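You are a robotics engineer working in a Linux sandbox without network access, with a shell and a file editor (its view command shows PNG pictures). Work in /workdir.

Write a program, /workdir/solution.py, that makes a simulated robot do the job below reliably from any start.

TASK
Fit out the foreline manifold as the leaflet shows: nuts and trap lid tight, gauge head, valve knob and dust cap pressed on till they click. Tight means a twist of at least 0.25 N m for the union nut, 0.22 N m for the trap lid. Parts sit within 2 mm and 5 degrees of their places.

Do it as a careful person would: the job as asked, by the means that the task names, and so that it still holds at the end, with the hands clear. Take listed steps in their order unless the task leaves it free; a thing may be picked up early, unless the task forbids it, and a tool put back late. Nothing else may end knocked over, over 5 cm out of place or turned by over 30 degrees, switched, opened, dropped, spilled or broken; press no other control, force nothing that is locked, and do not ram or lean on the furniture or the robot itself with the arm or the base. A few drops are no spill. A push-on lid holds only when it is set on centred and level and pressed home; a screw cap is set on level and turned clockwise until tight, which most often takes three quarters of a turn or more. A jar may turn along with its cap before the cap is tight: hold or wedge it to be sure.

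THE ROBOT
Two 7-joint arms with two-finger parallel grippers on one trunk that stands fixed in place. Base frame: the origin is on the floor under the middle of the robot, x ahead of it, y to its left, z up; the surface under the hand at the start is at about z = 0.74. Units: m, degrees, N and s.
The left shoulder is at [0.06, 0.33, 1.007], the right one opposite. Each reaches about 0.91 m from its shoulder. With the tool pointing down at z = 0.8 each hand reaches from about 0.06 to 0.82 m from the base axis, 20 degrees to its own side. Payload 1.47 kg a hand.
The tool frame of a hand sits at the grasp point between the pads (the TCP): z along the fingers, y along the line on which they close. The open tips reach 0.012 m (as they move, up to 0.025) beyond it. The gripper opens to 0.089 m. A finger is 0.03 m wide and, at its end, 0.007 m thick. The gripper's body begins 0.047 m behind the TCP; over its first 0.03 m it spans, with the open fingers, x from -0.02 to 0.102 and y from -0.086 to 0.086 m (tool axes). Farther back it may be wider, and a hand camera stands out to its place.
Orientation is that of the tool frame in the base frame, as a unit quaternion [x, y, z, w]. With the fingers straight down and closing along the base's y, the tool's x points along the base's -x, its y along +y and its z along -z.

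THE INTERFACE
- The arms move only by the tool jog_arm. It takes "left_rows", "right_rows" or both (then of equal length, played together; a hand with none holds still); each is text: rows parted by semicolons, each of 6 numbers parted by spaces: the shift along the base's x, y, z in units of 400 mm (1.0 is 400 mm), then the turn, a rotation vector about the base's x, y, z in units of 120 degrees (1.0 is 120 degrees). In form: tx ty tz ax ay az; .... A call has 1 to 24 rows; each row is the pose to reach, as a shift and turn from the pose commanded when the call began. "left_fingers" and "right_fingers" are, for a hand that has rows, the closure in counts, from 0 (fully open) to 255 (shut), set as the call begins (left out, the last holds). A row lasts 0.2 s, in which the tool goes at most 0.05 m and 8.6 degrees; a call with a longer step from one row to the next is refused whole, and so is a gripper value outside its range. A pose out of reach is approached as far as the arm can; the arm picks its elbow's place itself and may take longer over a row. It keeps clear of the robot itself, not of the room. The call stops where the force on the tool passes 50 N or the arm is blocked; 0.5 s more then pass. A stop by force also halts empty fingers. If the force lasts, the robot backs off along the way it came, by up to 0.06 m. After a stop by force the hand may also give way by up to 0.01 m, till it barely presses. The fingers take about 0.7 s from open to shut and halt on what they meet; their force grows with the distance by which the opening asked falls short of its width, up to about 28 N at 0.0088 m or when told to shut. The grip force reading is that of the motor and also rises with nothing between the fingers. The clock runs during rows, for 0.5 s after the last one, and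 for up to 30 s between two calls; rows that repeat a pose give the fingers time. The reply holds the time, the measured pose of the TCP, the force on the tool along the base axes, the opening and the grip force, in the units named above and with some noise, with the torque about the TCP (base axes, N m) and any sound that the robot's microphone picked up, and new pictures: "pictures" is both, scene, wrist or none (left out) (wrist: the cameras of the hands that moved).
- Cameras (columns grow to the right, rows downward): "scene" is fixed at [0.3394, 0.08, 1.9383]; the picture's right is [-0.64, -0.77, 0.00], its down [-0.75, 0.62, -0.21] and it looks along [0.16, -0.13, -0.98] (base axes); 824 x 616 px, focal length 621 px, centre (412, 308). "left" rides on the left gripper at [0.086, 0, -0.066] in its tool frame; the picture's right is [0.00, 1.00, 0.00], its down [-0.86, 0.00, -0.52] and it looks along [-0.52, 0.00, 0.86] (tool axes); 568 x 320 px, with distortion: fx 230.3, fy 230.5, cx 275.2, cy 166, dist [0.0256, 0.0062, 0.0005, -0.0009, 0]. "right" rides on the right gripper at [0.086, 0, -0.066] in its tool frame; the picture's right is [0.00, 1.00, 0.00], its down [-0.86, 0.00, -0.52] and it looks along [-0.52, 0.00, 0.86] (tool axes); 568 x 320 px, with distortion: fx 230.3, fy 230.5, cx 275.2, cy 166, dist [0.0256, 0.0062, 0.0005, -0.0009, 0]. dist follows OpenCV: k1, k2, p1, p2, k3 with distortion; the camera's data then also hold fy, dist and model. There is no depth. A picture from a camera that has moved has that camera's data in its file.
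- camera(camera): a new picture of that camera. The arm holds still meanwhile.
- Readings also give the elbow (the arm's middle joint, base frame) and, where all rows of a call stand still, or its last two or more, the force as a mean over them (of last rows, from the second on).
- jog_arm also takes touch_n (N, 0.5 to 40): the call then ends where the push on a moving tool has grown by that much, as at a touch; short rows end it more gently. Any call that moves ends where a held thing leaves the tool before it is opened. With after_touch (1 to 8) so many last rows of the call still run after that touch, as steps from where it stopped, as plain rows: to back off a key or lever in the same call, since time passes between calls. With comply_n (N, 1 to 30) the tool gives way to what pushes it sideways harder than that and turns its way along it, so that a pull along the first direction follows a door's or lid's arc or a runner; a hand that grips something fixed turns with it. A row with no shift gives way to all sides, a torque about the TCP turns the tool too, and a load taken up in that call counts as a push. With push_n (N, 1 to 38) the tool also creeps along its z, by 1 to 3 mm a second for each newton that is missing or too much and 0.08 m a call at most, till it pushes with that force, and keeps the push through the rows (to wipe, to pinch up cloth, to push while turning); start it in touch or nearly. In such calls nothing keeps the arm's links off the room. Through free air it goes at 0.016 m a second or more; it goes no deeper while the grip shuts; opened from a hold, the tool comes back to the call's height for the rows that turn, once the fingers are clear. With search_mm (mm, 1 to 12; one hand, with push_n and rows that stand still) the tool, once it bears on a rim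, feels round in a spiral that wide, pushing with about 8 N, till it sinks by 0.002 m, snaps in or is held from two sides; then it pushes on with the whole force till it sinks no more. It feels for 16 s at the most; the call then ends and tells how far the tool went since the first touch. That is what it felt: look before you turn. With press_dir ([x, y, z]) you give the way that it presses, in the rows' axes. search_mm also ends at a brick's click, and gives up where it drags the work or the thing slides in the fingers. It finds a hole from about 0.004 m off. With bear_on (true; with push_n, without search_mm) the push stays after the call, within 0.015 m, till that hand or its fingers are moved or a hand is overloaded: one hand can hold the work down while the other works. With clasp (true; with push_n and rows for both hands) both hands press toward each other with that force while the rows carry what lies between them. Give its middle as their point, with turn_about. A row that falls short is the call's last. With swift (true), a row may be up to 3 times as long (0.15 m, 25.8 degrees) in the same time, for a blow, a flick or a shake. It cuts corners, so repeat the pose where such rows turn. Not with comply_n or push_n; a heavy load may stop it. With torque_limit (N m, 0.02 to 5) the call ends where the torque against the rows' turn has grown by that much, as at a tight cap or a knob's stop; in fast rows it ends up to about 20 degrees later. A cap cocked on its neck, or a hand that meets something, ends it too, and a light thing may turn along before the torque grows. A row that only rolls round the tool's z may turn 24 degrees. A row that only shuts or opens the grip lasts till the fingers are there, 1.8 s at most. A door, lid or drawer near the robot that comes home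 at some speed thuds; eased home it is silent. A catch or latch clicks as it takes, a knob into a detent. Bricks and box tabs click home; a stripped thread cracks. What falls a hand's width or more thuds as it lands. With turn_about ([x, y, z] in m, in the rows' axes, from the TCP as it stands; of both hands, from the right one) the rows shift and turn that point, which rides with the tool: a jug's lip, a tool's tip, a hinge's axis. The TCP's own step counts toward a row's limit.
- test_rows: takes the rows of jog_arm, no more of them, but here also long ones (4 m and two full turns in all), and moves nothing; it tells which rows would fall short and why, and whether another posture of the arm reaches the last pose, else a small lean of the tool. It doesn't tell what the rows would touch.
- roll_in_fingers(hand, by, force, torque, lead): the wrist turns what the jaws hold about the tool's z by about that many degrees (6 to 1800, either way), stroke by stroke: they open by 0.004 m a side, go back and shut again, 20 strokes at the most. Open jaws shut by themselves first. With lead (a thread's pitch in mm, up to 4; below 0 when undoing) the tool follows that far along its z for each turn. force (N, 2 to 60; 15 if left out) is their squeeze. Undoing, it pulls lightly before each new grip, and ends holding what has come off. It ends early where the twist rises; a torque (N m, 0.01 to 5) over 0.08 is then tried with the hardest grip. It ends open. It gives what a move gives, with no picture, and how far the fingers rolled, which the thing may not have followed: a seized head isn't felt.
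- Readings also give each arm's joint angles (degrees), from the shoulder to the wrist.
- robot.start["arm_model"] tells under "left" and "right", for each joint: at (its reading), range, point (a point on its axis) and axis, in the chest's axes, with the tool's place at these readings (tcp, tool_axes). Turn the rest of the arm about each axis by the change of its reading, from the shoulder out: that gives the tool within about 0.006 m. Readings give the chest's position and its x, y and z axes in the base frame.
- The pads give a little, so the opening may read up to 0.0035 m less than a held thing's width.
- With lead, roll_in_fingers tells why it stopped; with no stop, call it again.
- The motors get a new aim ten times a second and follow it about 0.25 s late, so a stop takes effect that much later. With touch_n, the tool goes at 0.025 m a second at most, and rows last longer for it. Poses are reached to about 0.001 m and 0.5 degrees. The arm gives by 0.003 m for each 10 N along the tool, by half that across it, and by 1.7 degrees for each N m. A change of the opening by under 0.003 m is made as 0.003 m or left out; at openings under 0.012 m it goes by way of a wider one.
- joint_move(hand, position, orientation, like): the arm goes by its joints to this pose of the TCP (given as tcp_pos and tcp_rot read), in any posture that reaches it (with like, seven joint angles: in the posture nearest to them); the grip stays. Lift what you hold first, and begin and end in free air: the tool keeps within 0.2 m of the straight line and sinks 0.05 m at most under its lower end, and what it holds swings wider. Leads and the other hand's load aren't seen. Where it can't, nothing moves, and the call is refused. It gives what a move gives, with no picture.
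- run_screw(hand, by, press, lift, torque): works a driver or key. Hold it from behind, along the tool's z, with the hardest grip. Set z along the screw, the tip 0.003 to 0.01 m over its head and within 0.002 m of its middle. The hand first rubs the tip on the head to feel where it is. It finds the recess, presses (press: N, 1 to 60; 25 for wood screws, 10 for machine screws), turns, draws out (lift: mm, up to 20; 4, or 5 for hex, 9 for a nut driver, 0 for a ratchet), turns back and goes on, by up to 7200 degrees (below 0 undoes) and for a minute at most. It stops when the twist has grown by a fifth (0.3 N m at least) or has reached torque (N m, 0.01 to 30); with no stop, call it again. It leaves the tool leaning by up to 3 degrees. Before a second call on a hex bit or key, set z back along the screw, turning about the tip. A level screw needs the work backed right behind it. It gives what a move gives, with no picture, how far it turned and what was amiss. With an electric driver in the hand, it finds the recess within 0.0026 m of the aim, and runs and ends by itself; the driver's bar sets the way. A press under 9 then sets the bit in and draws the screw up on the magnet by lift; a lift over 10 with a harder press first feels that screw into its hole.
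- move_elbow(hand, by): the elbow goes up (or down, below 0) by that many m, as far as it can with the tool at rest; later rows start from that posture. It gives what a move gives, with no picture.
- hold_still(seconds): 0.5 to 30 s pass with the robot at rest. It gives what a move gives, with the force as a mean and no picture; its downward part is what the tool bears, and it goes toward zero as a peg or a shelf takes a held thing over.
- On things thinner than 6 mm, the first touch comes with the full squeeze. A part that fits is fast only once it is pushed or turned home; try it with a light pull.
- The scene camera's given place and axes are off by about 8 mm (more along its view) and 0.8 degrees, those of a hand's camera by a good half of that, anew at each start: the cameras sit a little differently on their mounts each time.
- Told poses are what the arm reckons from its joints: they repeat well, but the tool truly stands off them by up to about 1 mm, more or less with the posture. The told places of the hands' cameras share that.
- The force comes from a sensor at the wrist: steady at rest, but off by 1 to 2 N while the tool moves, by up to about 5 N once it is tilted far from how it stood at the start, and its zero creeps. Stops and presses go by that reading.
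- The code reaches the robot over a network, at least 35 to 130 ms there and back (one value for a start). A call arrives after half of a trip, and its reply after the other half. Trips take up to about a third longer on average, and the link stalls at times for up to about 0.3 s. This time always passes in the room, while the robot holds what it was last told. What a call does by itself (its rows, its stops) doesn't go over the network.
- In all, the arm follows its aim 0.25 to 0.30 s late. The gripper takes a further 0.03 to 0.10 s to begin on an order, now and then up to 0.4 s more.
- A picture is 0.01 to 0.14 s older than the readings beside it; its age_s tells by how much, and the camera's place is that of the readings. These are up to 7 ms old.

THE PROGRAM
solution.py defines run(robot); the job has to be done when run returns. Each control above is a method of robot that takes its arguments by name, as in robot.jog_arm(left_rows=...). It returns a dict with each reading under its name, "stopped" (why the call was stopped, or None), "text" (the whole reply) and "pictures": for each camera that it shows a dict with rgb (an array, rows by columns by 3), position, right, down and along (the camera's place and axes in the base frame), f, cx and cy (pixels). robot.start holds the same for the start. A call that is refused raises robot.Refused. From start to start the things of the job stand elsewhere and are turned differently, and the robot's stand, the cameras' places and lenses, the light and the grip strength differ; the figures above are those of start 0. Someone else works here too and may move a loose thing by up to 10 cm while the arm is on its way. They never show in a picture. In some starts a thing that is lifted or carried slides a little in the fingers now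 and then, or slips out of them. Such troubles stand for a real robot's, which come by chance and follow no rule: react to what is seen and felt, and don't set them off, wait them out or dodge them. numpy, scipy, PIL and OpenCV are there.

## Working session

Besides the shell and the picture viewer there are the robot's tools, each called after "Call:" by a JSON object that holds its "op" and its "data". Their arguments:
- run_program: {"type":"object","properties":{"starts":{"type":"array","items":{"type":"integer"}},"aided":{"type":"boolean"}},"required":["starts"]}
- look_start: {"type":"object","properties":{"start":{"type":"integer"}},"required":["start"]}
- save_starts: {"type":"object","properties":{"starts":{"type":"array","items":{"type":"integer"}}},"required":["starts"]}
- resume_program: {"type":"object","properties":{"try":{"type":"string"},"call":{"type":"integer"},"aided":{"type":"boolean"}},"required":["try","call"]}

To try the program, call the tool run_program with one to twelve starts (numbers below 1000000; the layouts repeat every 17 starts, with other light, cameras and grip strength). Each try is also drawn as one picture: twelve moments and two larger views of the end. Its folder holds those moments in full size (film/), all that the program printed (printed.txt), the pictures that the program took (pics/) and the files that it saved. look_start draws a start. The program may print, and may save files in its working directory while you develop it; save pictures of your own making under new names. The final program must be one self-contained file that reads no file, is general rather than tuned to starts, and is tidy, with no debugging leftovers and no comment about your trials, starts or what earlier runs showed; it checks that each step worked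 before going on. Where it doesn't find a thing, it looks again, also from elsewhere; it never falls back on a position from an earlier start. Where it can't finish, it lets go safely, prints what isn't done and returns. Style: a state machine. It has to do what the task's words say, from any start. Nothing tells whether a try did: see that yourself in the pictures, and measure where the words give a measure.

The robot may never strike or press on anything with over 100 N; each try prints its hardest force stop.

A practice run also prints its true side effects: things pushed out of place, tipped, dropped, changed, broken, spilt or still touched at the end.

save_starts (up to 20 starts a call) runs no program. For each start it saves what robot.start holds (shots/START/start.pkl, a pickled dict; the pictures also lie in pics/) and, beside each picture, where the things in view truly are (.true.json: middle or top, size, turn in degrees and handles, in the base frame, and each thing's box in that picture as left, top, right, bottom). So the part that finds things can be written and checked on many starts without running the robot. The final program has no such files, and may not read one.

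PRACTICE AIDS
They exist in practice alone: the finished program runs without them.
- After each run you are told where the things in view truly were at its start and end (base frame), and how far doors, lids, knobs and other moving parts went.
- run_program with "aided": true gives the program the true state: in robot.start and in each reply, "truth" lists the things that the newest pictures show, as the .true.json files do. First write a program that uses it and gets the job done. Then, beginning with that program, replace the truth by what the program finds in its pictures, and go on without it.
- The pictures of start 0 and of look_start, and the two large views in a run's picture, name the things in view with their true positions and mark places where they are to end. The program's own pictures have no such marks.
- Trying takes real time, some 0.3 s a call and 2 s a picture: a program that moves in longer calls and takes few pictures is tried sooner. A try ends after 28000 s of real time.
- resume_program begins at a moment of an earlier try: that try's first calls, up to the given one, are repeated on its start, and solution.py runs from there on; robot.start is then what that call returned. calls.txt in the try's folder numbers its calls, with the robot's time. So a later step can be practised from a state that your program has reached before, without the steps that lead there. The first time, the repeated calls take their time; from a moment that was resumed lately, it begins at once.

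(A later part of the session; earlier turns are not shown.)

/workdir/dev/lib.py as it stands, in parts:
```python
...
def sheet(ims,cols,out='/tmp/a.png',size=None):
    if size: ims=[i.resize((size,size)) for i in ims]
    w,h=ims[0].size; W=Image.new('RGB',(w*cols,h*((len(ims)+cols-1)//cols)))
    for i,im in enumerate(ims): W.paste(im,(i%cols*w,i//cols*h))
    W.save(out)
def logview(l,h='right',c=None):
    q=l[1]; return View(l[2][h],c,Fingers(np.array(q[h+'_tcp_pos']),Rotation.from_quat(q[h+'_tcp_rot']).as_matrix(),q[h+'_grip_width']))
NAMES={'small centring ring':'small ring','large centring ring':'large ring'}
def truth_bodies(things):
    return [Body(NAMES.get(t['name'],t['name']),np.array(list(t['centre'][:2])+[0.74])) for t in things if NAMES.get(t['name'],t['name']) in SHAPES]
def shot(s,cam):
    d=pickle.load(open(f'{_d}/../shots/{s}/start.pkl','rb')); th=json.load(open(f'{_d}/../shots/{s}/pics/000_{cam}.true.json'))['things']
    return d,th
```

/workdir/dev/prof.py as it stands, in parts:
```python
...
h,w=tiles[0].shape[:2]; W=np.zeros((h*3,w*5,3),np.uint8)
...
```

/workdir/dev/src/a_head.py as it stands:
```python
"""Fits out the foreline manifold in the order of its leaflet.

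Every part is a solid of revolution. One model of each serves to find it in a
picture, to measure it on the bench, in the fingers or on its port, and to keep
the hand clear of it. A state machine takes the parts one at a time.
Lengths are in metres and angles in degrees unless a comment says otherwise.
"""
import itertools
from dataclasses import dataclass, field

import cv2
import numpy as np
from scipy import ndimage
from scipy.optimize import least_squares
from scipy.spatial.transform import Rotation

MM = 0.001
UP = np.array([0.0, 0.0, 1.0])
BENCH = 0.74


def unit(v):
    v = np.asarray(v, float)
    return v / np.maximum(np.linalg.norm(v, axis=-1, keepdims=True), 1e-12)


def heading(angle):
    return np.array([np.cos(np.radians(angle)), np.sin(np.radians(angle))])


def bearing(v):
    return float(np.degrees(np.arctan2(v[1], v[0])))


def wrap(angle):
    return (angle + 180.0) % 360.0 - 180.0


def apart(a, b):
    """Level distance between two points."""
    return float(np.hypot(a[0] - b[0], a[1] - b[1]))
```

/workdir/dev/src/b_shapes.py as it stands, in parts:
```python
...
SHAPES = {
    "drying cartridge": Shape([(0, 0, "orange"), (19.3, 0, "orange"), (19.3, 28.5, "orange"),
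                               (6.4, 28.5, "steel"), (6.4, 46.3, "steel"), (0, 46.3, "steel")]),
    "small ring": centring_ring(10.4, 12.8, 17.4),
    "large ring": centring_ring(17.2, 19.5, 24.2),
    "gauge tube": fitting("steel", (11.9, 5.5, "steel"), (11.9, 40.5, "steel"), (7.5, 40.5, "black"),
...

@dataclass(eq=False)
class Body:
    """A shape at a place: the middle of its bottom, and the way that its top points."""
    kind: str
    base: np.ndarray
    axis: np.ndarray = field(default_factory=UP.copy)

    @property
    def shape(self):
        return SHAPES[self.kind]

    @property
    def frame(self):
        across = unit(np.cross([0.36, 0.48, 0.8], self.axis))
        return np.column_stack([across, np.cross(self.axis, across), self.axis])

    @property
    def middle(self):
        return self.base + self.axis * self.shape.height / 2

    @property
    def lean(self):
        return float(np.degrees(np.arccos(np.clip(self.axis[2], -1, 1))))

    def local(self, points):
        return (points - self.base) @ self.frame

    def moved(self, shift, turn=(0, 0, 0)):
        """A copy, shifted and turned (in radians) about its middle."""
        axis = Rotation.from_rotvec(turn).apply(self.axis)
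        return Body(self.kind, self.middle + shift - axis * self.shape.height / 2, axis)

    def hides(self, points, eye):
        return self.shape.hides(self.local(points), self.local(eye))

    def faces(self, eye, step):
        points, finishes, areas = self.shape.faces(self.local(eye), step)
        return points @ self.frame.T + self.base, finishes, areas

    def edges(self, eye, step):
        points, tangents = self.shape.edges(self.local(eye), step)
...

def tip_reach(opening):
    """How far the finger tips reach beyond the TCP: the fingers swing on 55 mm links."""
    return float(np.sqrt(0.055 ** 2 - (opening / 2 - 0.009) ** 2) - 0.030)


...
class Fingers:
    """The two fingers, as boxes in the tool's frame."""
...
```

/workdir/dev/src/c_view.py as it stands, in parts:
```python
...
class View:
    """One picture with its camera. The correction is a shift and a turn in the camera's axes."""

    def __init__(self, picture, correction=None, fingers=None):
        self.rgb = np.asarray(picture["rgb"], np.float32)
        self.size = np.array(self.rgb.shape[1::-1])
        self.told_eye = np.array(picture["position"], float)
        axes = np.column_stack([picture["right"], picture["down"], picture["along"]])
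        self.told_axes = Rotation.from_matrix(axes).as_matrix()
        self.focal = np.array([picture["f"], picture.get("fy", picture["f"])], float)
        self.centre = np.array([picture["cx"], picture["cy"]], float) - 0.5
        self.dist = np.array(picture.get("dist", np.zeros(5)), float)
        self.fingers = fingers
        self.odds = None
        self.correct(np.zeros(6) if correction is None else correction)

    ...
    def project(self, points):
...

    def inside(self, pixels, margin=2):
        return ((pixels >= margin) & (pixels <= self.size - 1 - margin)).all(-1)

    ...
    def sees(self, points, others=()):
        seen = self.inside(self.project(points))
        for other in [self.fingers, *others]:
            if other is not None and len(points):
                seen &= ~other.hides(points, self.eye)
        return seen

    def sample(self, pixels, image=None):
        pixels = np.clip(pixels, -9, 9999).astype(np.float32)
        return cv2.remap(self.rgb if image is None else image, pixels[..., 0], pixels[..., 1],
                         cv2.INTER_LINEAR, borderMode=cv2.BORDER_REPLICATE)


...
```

View /tmp/a.png

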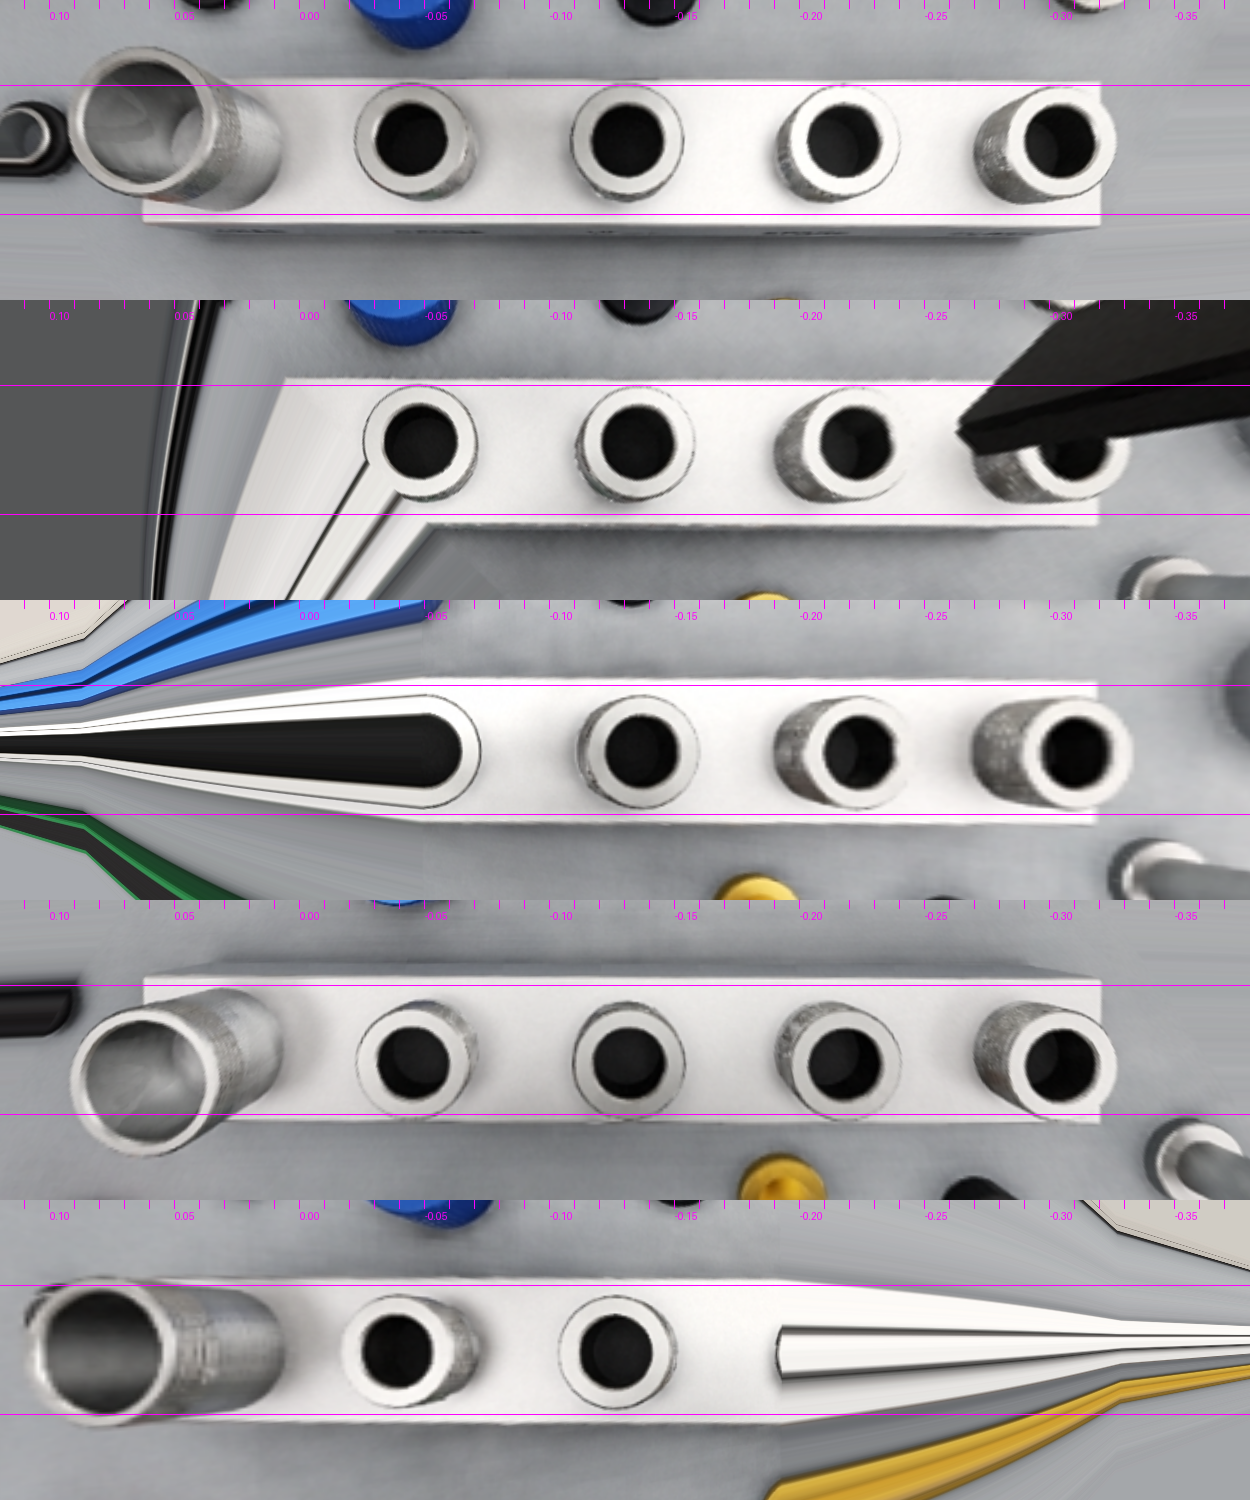

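```bash
cd /workdir/dev
python - <<'E'
from lib import *
C=pickle.load(open('corr.pkl','rb'))
# same layout from several scene cameras: rectify on bench, mark grid
ims=[]
for s in (8,25,42,3,20,37):
    d,th=shot(s,'scene'); v=View(d['pictures']['scene'],C[s,'scene'][0])
    im=Image.fromarray(v.rgb.astype(np.uint8)).resize((824,616)); D=ImageDraw.Draw(im)
    for x in range(0,824,50): D.line([x,0,x,8],fill='magenta'); D.text([x,8],str(x),fill='magenta')
    for y in range(0,616,50): D.line([0,y,8,y],fill='magenta'); D.text([8,y],str(y),fill='magenta')
    ims.append(im)
sheet(ims,2)
E
```

```text
(no output)
```

View /tmp/a.png

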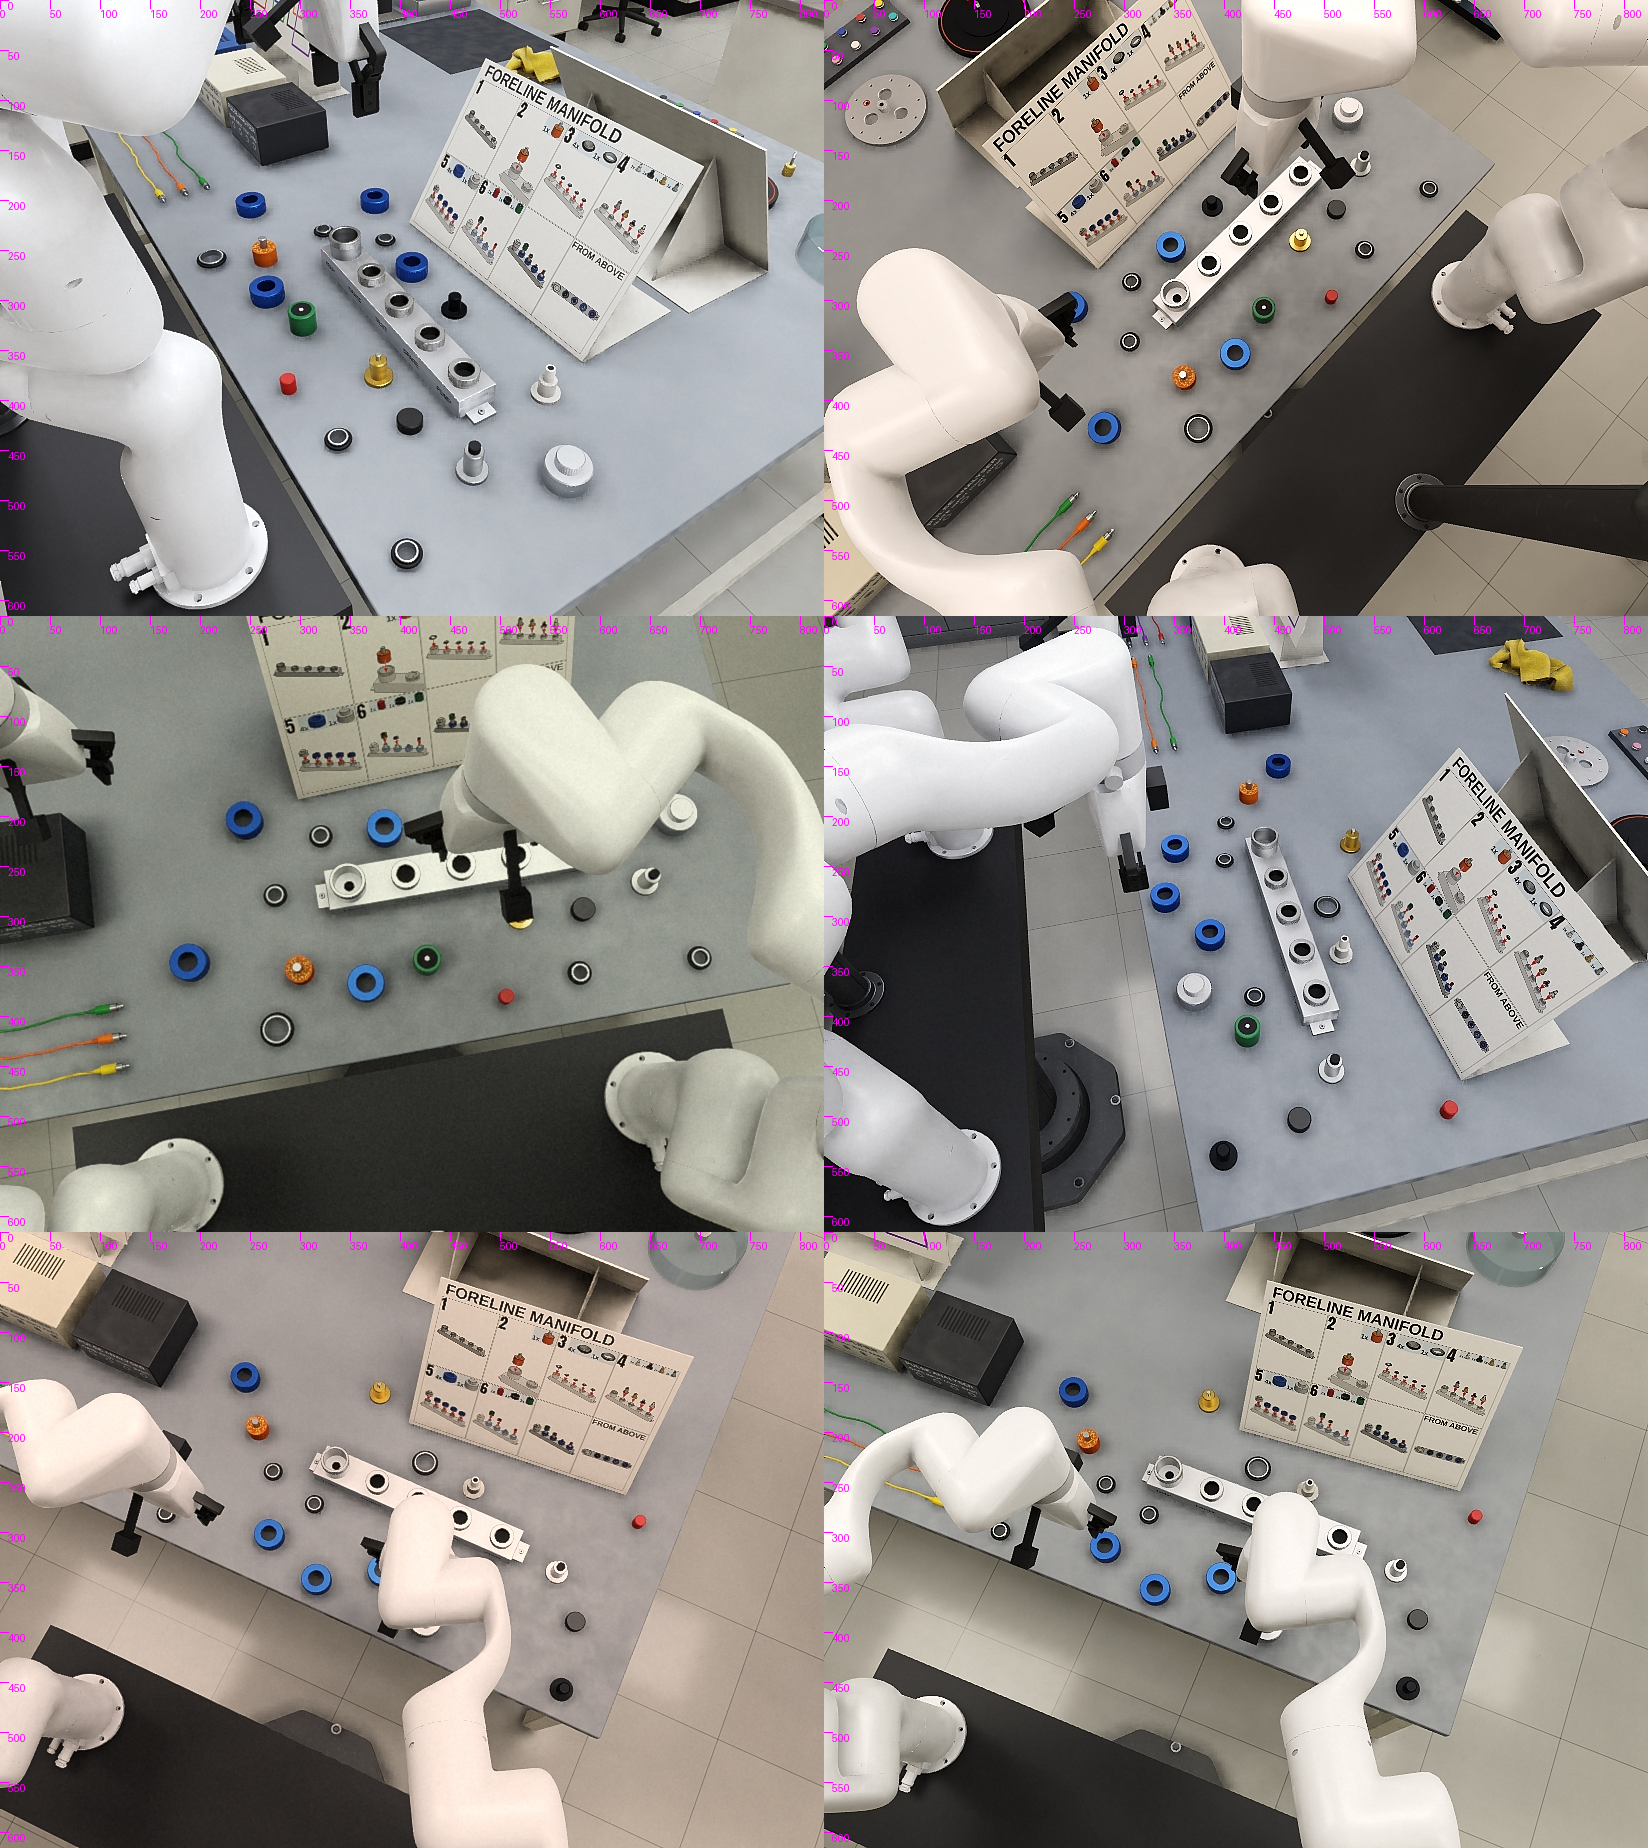

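```bash
cd /workdir/dev; python - <<'E'
from lib import *
C=pickle.load(open('corr.pkl','rb'))
obs={8:[(485,59),(700,162),(410,222),(586,359)],3:[(634,132),(816,346),(524,261),(640,463)],20:[(441,45),(693,123),(409,190),(629,261)],37:[(444,48),(698,115),(416,199),(637,259)]}
V={s:View(shot(s,'scene')[0]['pictures']['scene'],C[s,'scene'][0]) for s in obs}
def cor(x,y,a,w,h,l,z):
    c=np.array([x,y,z]); al=np.r_[heading(a+90),0]; up=np.r_[heading(a)*np.sin(l),np.cos(l)]*h
    return np.array([c+al*w/2+up,c-al*w/2+up,c+al*w/2,c-al*w/2])
def res(x): return np.concatenate([(V[s].project(cor(*(x[:3] if s==8 else x[3:6]),*x[6:]))-obs[s]).ravel() for s in obs])
r=least_squares(res,[0.6,-0.1,0,0.8,-0.1,0,0.42,0.28,0.5,0.74]); print(r.x,r.fun.std(),np.degrees(r.x[8]))
ims=[]
for s in (8,3,20):
    x=r.x; c=cor(*(x[:3] if s==8 else x[3:6]),*x[6:]); u=np.linspace(-0.05,1.05,500); w=np.linspace(1.05,-0.05,340)
    P=c[2]+(c[3]-c[2])*u[None,:,None]+(c[0]-c[2])*w[:,None,None]
    ims.append(Image.fromarray(V[s].sample(V[s].project(P)).astype(np.uint8)))
sheet(ims,3)
E
```

```text
[ 0.5956 -0.1192  3.8277  0.7885 -0.1574  5.7072  0.419   0.3013  0.5192  0.7421] 1.3480730672249661 29.745265167755868
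```

View /tmp/a.png

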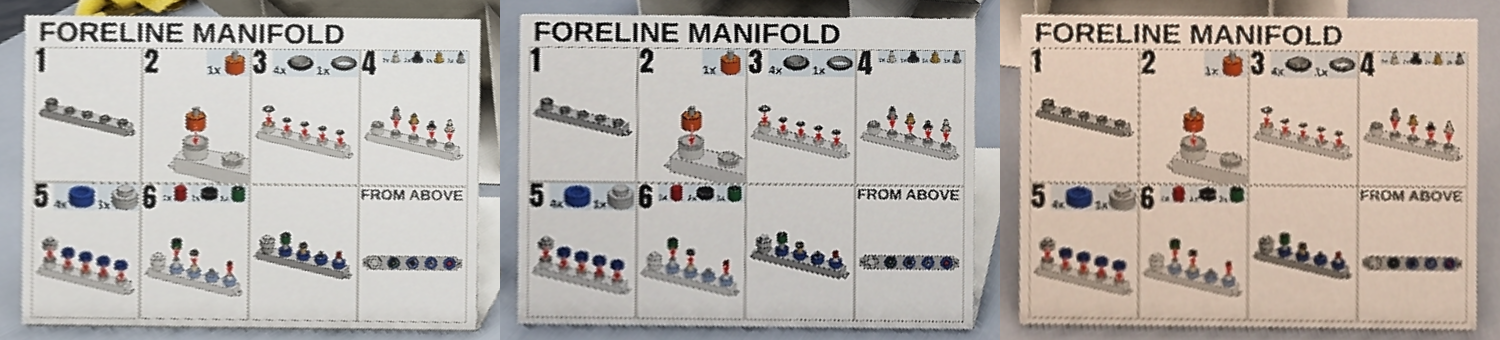

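```bash
cd /workdir/dev
python - <<'E'
s=open('src/b_shapes.py').read()
a=s.index('def tip_reach')
s=s[:a]+'''@dataclass
class Block:
    """A box between two corners, given in a frame of its own."""
    origin: np.ndarray
    axes: np.ndarray
    low: tuple
    high: tuple

    def hides(self, points, eye):
        start, rays = (eye - self.origin) @ self.axes, (points - eye) @ self.axes
        enter, leave = 0.0, 1.0
        for k in range(3):
            rate = 1 / np.where(np.abs(rays[..., k]) < 1e-9, 1e-9, rays[..., k])
            one, other = (self.low[k] - start[k]) * rate, (self.high[k] - start[k]) * rate
            enter = np.maximum(enter, np.minimum(one, other))
            leave = np.minimum(leave, np.maximum(one, other))
        return enter < leave

    def skin(self, step):
        """Points all over its surface."""
        lines = [np.linspace(a, b, int((b - a) / step) + 2) for a, b in zip(self.low, self.high)]
        grid = np.stack(np.meshgrid(*lines), -1).reshape(-1, 3)
        outer = ((grid == self.low) | (grid == self.high)).any(1)
        return grid[outer] @ self.axes.T + self.origin


def box_round(body, margin=2 * MM):
    wide = body.shape.radius + margin
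    return Block(body.base, body.frame, (-wide, -wide, -margin), (wide, wide, body.shape.height + margin))


def box_between(one, other, half):
    along = unit(other - one)
    return Block(one, Body("port", one, along).frame, (-half, -half, -half),
                 (half, half, np.linalg.norm(other - one) + half))


def tip_reach(opening):
    """How far the finger tips reach beyond the TCP: the fingers swing on 55 mm links."""
    return float(np.sqrt(0.055 ** 2 - (opening / 2 - 0.009) ** 2) - 0.030)


def finger_blocks(position, axes, opening, margin=0.0):
    pad, tip, blocks = opening / 2, tip_reach(opening), []
    for wide, thick, near, far in ((0.015, 0.008, 0.0, 0.014), (0.015, 0.015, 0.012, 0.044),
                                   (0.018, 0.033, 0.042, 0.062), (0.020, 0.042, 0.059, 0.110)):
        for inner, outer in ((pad, pad + thick), (-pad - thick, -pad)):
            blocks.append(Block(position, axes, (-wide - margin, inner - margin, tip - far),
                                (wide + margin, outer + margin, tip - near + margin)))
    return blocks


@lru_cache(maxsize=None)
def hand_skin(opening):
    """Points on the fingers, the gripper's body, its camera and the wrist, in the tool's frame."""
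    here = np.zeros(3), np.eye(3)
    rest = [Block(*here, (-0.038, -0.056, -0.170), (0.038, 0.056, -0.078)),
            Block(*here, (0.060, -0.024, -0.077), (0.102, 0.024, -0.047)),
            Block(*here, (0.030, -0.024, -0.125), (0.120, 0.024, -0.077)),
            Block(*here, (-0.055, -0.055, -0.280), (0.055, 0.055, -0.170))]
    return np.concatenate([block.skin(7 * MM) for block in finger_blocks(*here, opening)]
                          + [block.skin(14 * MM) for block in rest])


'''
open('src/b_shapes.py','w').write(s)
s=open('src/a_head.py').read().replace('from dataclasses import dataclass, field\n','from dataclasses import dataclass, field\nfrom functools import lru_cache\n')
open('src/a_head.py','w').write(s)
s=open('src/c_view.py').read()
s=s.replace('correction=None, fingers=None','correction=None, screens=()').replace('''        self.fingers = fingers
        self.odds = None
''','''        self.screens = list(screens)
''').replace('''        for other in [self.fingers, *others]:
            if other is not None and len(points):
''','''        for other in [*self.screens, *others]:
            if len(points):
''').replace('''    """One picture with its camera. The correction is a shift and a turn in the camera's axes."""
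''','''    """One picture with its camera and the parts of the robot that screen its view.

    The correction is a shift and a turn (in radians) in the camera's own axes.
    """
''').replace('''    def inside(self''','''    def on_level(self, pixels, height):
        """Where the rays through these pixels meet a level plane."""
        lens = np.array([[self.focal[0], 0, self.centre[0]], [0, self.focal[1], self.centre[1]], [0, 0, 1]])
        flat = cv2.undistortPoints(pixels.reshape(-1, 1, 2).astype(float), lens, self.dist)[:, 0]
        rays = np.column_stack([flat, np.ones(len(flat))]) @ self.axes.T
        far = (self.eye[2] - height) / np.maximum(-rays[:, 2:], 0.02)
        return (self.eye + rays * far).reshape(*pixels.shape[:-1], 3)

    def inside(self''')
open('src/c_view.py','w').write(s)
s=open('lib.py').read().replace("Fingers(np.array(q[h+'_tcp_pos']),Rotation.from_quat(q[h+'_tcp_rot']).as_matrix(),q[h+'_grip_width'])","finger_blocks(np.array(q[h+'_tcp_pos']),Rotation.from_quat(q[h+'_tcp_rot']).as_matrix(),q[h+'_grip_width'],0.0015)")
s+='''
def arm_blocks(q,h):
    p=np.array(q[h+'_tcp_pos']); A=Rotation.from_quat(q[h+'_tcp_rot']).as_matrix(); sh=np.array([0.06,0.33 if h=='left' else -0.33,1.007]); el=np.array(q[h+'_elbow']); w=p-0.26*A[:,2]
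    return [box_between(sh-UP*0.2,sh,0.075),box_between(sh,el,0.085),box_between(el,w,0.11),Block(p,A,(-0.06,-0.095,-0.3),(0.125,0.095,0.02))]
def shotview(s,cam,C=None):
    d,th=shot(s,cam); c=None if C is None else C[s,cam][0]
    if cam=='scene': scr=arm_blocks(d,'left')+arm_blocks(d,'right')
    else: scr=finger_blocks(np.array(d[cam+'_tcp_pos']),Rotation.from_quat(d[cam+'_tcp_rot']).as_matrix(),d[cam+'_grip_width'],0.0015)+arm_blocks(d,'left' if cam=='right' else 'right')
    return View(d['pictures'][cam],c,scr),truth_bodies(th)
'''
open('lib.py','w').write(s)
E
cat > src/d_find.py <<'E'
# ---------------------------------------------------------------- the manifold and its leaflet

PORTS = {"trap": 0.162, "gauge": 0.080, "vent": 0.0, "spare": -0.080, "pump": -0.160}
SMALL_PORTS = ("gauge", "vent", "spare", "pump")
DECK = 0.035
RIM = DECK + SHAPES["port"].height


def level_axes(angle):
    return Rotation.from_euler("z", angle, degrees=True).as_matrix()


def disc_grid(middle, radius, step):
    line = np.arange(-round(radius / step), round(radius / step) + 1) * step
    grid = np.stack(np.meshgrid(line, line, [0.0]), -1).reshape(-1, 3)
    return middle + grid[np.linalg.norm(grid, axis=1) <= radius + 1e-9]


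def circle(radius, count):
    return np.array([[*heading(a), 0.0] for a in np.arange(count) * 360 / count]) * radius


@dataclass
class Manifold:
    """Its frame stands on the bench under the vent port, with y toward the trap."""
    origin: np.ndarray
    angle: float

    def at(self, x, y, z):
        return self.origin + level_axes(self.angle) @ [x, y, z]

    def socket(self, port):
        return Body("trap" if port == "trap" else "port", self.at(0, PORTS[port], DECK))

    def blocks(self):
        frame = self.origin, level_axes(self.angle)
        return [Block(*frame, (-0.030, -0.192, 0), (0.030, 0.194, DECK + MM)),
                Block(*frame, (-0.020, -0.215, 0), (0.020, 0.217, 0.007))]


def find_manifold(view, near=None):
    """Finds the row of four dark bores in bright rims; returns it with the contrast of its bores."""
    step = 2 * MM
    middle, span = (np.array([0.55, 0.0]), (0.45, 1.0)) if near is None else (near.origin, (0.07, 0.23))
    xs, ys = (middle[k] + np.arange(-span[k], span[k], step) for k in (0, 1))
    plane = np.stack(np.meshgrid(xs, ys, [BENCH + RIM], indexing="ij"), -1)[:, :, 0]
    light = np.log(view.sample(view.project(plane)).mean(2) + 15)
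    seen = view.sees(plane.reshape(-1, 3)).reshape(light.shape)
    radius = np.hypot(*np.mgrid[-11:12, -11:12]) * step
    inner, outer = (ring / ring.sum() for ring in (radius < 0.011, np.abs(radius - 0.0175) < 0.002))
    bright = np.minimum(light, np.median(light[seen]) if seen.any() else 0)
    bore = cv2.filter2D(bright, -1, outer) - cv2.filter2D(np.exp(light), -1, inner).clip(1).__rpow__(np.e) * 0 - np.log(cv2.filter2D(np.exp(light), -1, inner))
    bore = np.where(ndimage.minimum_filter(seen, 13), bore, 0.35).astype(np.float32)
    best = (-np.inf, None)
    for angle in np.arange(-40, 40.1, 1.0) if near is None else near.angle + np.arange(-3, 3.1, 0.5):
        along = heading(angle + 90) / step
        row = np.sort([cv2.warpAffine(bore, np.float32([[1, 0, -PORTS[p] * along[1]], [0, 1, -PORTS[p] * along[0]]]),
                                      bore.shape[::-1], borderValue=0.35) for p in SMALL_PORTS], 0)
        score = np.tensordot([0.4, 0.3, 0.2, 0.1], row, 1)
        if near is not None:
            score[np.linalg.norm(plane[..., :2] - near.origin[:2], axis=2) > 0.039] = -1
        at = np.unravel_index(score.argmax(), score.shape)
        if score[at] > best[0]:
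            best = (float(score[at]), Manifold(plane[at] - UP * RIM, float(angle)))
    return best[1], best[0]


E
python - <<'E'
s=open('src/d_find.py').read()
s=s.replace(" - cv2.filter2D(np.exp(light), -1, inner).clip(1).__rpow__(np.e) * 0","")
open('src/d_find.py','w').write(s)
E
cat > t2.py <<'E'
from lib import *
C=pickle.load(open('corr.pkl','rb')); M={}
for k in range(17):
    out=[]
    for s in (k,k+17,k+34):
        for cam in ('scene','right','left'):
            if (s,cam) not in C: continue
            v,B=shotview(s,cam,C); t=time.time(); m,q=find_manifold(v); out.append((q,cam[0],m))
    best=max(out,key=lambda o:o[0])[2]; good=[o for o in out if apart(o[2].origin,best.origin)<0.01]
    M[k]=Manifold(np.median([o[2].origin for o in good],0),np.median([o[2].angle for o in good]))
    print(k,M[k].origin,M[k].angle,' '.join('%s%.2f%s'%(c,q,'' if apart(m.origin,best.origin)<0.01 else '!') for q,c,m in out),'%.2f'%(time.time()-t))
pickle.dump({k:(m.origin,m.angle) for k,m in M.items()},open('man.pkl','wb'))
E
python t2.py
```

```text
0 [ 0.674 -0.13   0.74 ] 0.0 s1.15 r1.24! l0.47! s0.47 r1.68 l1.09! s1.32 r1.13 l0.76 3.21
1 [0.574 0.02  0.74 ] 0.0 s0.47! r1.42 l1.21 s0.49 r1.75 l1.15 s0.43! r1.40 l1.61 3.16
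2 [0.526 0.07  0.74 ] 0.0 s0.87 r1.54 l0.51! s1.15 r1.44 l1.27 s0.58 r1.50 l0.51! 2.92
3 [ 0.624 -0.03   0.74 ] 0.0 s1.74 r1.74 l0.94 s0.41! r1.15! l1.30 s0.41! r1.04! l1.23 3.03
4 [ 0.674 -0.03   0.74 ] 0.0 s1.28 r0.80 l0.64 s1.25 r0.77 l0.76 s0.96 r0.70 l0.84 2.74
5 [ 0.624 -0.03   0.74 ] 0.0 s0.42! r1.01 l1.61 s1.17 r1.13 l1.79 s0.36! r1.03 l0.82 2.83
6 [ 0.624 -0.13   0.74 ] 0.0 s0.46 r1.14 l0.94 s0.41! r1.81 l1.56 s0.71! r1.84 l0.81! 3.07
7 [ 0.675 -0.13   0.74 ] 0.0 s0.47 r1.37 l0.84! s0.49 r1.24 l1.11! s0.71 r1.49 l0.65! 3.07
8 [ 0.426 -0.13   0.74 ] 0.0 s1.65 r1.31 l0.60! s0.46 r1.40 l0.78 s0.41! r1.47 3.08
9 [0.574 0.02  0.74 ] 0.0 s0.74 r1.48 l1.73 s0.72 r1.66 l1.94 s0.41! r1.65 l1.28 3.29
10 [ 0.674 -0.08   0.74 ] 0.0 s0.48! r0.88 l0.82 s0.94 r1.08 l0.58 s0.41! r1.05 l0.80 3.09
11 [0.624 0.02  0.74 ] 0.0 s0.42! r1.64 l1.15 s1.50 r1.36 l1.17 s0.38! r1.18 l1.22 3.02
12 [ 0.574 -0.03   0.74 ] 0.0 s0.37! r1.38 l1.68 s0.37! r1.76 l1.89 s1.73 r1.85 l1.18 2.98
13 [ 0.674 -0.13   0.74 ] 0.0 s0.99 r1.20 l0.57 s1.39 r1.61 l0.73 s1.02 r1.19 l0.74 3.01
14 [ 0.624 -0.43   0.74 ] 0.0 s1.50 r1.34 l0.79 s1.31 r1.08 l1.16 s1.45 r1.82 l0.77 2.99
15 [ 0.674 -0.03   0.74 ] 0.0 s0.45 r1.45 l0.70 s0.50 r0.95 l1.06! s0.59! r1.36 l0.89 3.03
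16 [ 0.674 -0.08   0.74 ] 0.0 s0.64 r1.11 l0.72 s1.34 r1.02 l0.59! s1.72 r1.05 l0.59 2.98
```

```bash
cd /workdir/dev; python - <<'E'
s=open('src/d_find.py').read()
a=s.index('def find_manifold')
s=s[:a]+'''def find_manifold(view, near=None):
    """Finds the row of four dark bores in bright rims; returns it with the contrast of its bores."""
    step = 2.5 * MM
    if near is None:
        middle, span, angles, unseen = (0.55, 0.0), (0.4, 0.95), np.arange(-24, 25, 2.0), 0.0
    else:
        middle, span, angles, unseen = near.origin, (0.08, 0.3), near.angle + np.arange(-3, 3.1, 0.5), 0.4
    xs, ys = (middle[k] + np.arange(-span[k], span[k], step) for k in (0, 1))
    plane = np.stack(np.meshgrid(xs, ys, [BENCH + RIM], indexing="ij"), -1)[:, :, 0]
    light, seen = view.sample(view.project(plane)).mean(2) + 15, view.sees(plane)
    if not seen.any():
        return near, 0.0
    radius = np.hypot(*np.mgrid[-9:10, -9:10]) * step
    inner, outer = (ring / ring.sum() for ring in (radius < 0.011, np.abs(radius - 0.0175) < 0.002))
    rim = cv2.filter2D(np.log(np.minimum(light, np.median(light[seen]))), -1, outer)
    bore = np.where(ndimage.minimum_filter(seen, 11), rim - np.log(cv2.filter2D(light, -1, inner)), unseen)
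    too_far = near is not None and np.linalg.norm(plane - near.origin - UP * RIM, axis=2) > 0.039
    best, manifold = 0.0, near
    for angle in angles:
        dx, dy = heading(angle + 90) / step
        row = [cv2.warpAffine(bore, np.float32([[1, 0, -y * dy], [0, 1, -y * dx]]), bore.shape[::-1])
               for y in [PORTS[port] for port in SMALL_PORTS] + [PORTS["pump"] - 0.08]]
        score = np.tensordot([0.45, 0.25, 0.2, 0.1], np.sort(row[:4], 0), 1)
        score -= 0.7 * np.maximum(row[4] - 0.4, 0) + 9 * too_far
        at = np.unravel_index(score.argmax(), score.shape)
        if score[at] > best:
            best, manifold = float(score[at]), Manifold(plane[at] - UP * RIM, float(angle))
    return manifold, best


@dataclass
class Leaflet:
    """Its frame stands at the middle of its foot, with x pointing behind it."""
    origin: np.ndarray
    angle: float
    HALF, LENGTH, LEAN = 0.21, 0.30, 30.0

    @property
    def axes(self):
        return Rotation.from_euler("yz", [self.LEAN, self.angle], degrees=True).as_matrix()

    def blocks(self):
        wide = self.HALF + 0.006
        return [Block(self.origin, self.axes, (-0.006, -wide, -0.006), (0.01, wide, self.LENGTH + 0.01)),
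                Block(self.origin, level_axes(self.angle), (-0.004, -wide, 0), (0.4, wide, 0.01))]


def find_leaflet(views, manifold):
    """Finds the warm white sheet behind the manifold by its foot and its sides."""
    foot = [(0, y, 0, 0, 0, 1) for y in np.linspace(-0.2, 0.2, 21)]
    sides = [(0, -s * Leaflet.HALF, z, 0, s, 0) for s in (1, -1) for z in np.linspace(0.01, 0.15, 8)]
    border, inward = np.split(np.array(foot + sides), 2, 1)
    warmth = []
    for view in views:
        tone = np.log(cv2.GaussianBlur(view.rgb, (0, 0), 1.0) + 10)
        warmth.append(tone[..., 0] - tone[..., 2] + 0.3 * tone.mean(2))
    best = Leaflet(manifold.at(0.18, 0, 0), manifold.angle)
    for span, step, turns in ((0.11, 0.005, np.arange(-15, 16, 1.5)), (0.006, 0.002, np.arange(-1, 1.1, 0.5))):
        places, found = disc_grid(best.origin, span, step), []
        for angle in best.angle + turns:
            axes, score = Leaflet(best.origin, angle).axes, 0.0
            for view, image in zip(views, warmth):
                paper, bench = (places[:, None] + (border + inward * k) @ axes.T for k in (0.005, -0.007))
                inner, outer = view.project(paper), view.project(bench)
                contrast = (view.sample(inner, image) - view.sample(outer, image)).clip(-0.12, 0.12)
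                score = score + (contrast * view.inside(inner)).mean(1)
            found.append((score.max(), Leaflet(places[score.argmax()], float(angle))))
        contrast, best = max(found, key=lambda pair: pair[0])
    return best, float(contrast)


'''
open('src/d_find.py','w').write(s)
E
cat > t3.py <<'E'
from lib import *
C=pickle.load(open('corr.pkl','rb')); M={k:Manifold(*v) for k,v in pickle.load(open('man.pkl','rb')).items()}; LF={}
for k in range(17):
    out=[]; mo=[]
    for s in (k,k+17,k+34):
        for cam in ('scene','right'):
            if (s,cam) not in C: continue
            v,B=shotview(s,cam,C); t=time.time(); m,q=find_leaflet([v],M[k]); out.append((q,cam[0],m)); t=time.time()-t
            m,q=find_manifold(v); mo.append('%s%.1f%s'%(cam[0],q,'' if m and apart(m.origin,M[k].origin)<0.01 else '!'))
    best=max(out,key=lambda o:o[0])[2]; LF[k]=(best.origin,best.angle)
    print(k,(best.origin-M[k].origin)[:2],best.angle,' '.join('%s%.3f%s'%(c,q,'' if apart(m.origin,best.origin)<0.012 else '!%d'%(1e3*apart(m.origin,best.origin))) for q,c,m in out),'%.2f'%t,*mo)
pickle.dump(LF,open('leaf.pkl','wb'))
E
python t3.py
```

```text
0 [ 0.168 -0.025] 1.5 s0.120 r0.086!15 s0.120 r0.024!19 s0.120 r0.082!56 0.17 s1.2 r1.0! s0.3! r1.7 s1.3 r0.9
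1 [0.155 0.055] 3.0 s0.083 r0.112 s0.104 r0.093 s0.107 r0.101 0.18 s0.3! r1.4 s0.3! r1.8 s0.4! r1.4
2 [0.171 0.002] -2.0 s0.120 r0.120 s0.120 r0.104 s0.103 r0.106 0.19 s0.7! r1.6 s0.9 r1.4 s0.3 r1.5
3 [ 0.167 -0.105] 7.5 s0.074!30 r0.082!67 s0.068 r0.092 s0.069 r0.089 0.20 s1.7 r1.7 s0.4! r0.9! s0.5! r0.8!
4 [0.175 0.002] 2.0 s0.120 r0.067 s0.120 r0.073 s0.120 r0.082 0.19 s1.2 r0.5 s1.2 r0.5 s0.7 r0.5!
5 [0.18 0.04] -1.0 s0.120 r0.076 s0.120 r0.083 s0.120 r0.064!147 0.18 s0.4! r0.8 s1.1 r1.1 s0.1! r0.8
6 [0.157 0.027] -2.0 s0.115 r0.080!134 s0.120 r0.073!130 s0.120 r0.088!112 0.17 s0.5! r0.9 s0.3! r1.8 s0.5! r1.8
7 [ 0.15  -0.023] 2.0 s0.120 r0.094!13 s0.120 r0.087 s0.120 r0.087 0.16 s0.2! r1.4 s0.3! r1.0 s0.5! r1.5
8 [0.165 0.01 ] 2.5 s0.101 r0.106 s0.098 r0.108 s0.082 r0.103 0.17 s1.6 r1.3 s0.3! r1.4 s0.2! r1.5
9 [ 0.137 -0.013] -3.5 s0.090 r0.102 s0.120 r0.093 s0.120 r0.102 0.19 s0.5! r1.5 s0.5 r1.6 s0.5! r1.6
10 [0.158 0.065] -1.0 s0.115 r0.075 s0.120 r0.082 s0.108 r0.075 0.17 s0.5! r0.6 s0.7 r0.8 s0.1! r0.8
11 [ 0.158 -0.016] -2.5 s0.094 r0.084 s0.120 r0.091!15 s0.120 r0.085 0.18 s0.3! r1.7 s1.5 r1.4 s0.1! r1.1
12 [0.173 0.008] -0.5 s0.105 r0.086 s0.111 r0.088!106 s0.103 r0.094 0.17 s0.5! r1.4 s0.4! r1.8 s1.7 r1.8
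13 [0.163 0.002] -2.0 s0.120 r0.093 s0.120 r0.077 s0.120 r0.070 0.17 s0.8! r1.0 s1.4 r1.5 s0.9! r0.9
14 [0.165 0.022] 2.5 s0.117 r0.084 s0.120 r0.079 s0.119 r0.086 0.19 s1.5 r1.3 s1.3 r0.9 s1.4 r1.8
15 [0.162 0.042] -6.5 s0.120 r0.094 s0.105 r0.064!16 s0.120 r0.083 0.17 s0.2! r1.4 s0.3! r0.7 s0.4! r1.3
16 [0.15  0.004] -1.5 s0.116 r0.054 s0.120 r0.057 s0.107 r0.069!14 0.18 s0.4 r0.9 s1.3 r0.8 s1.7 r1.1
```

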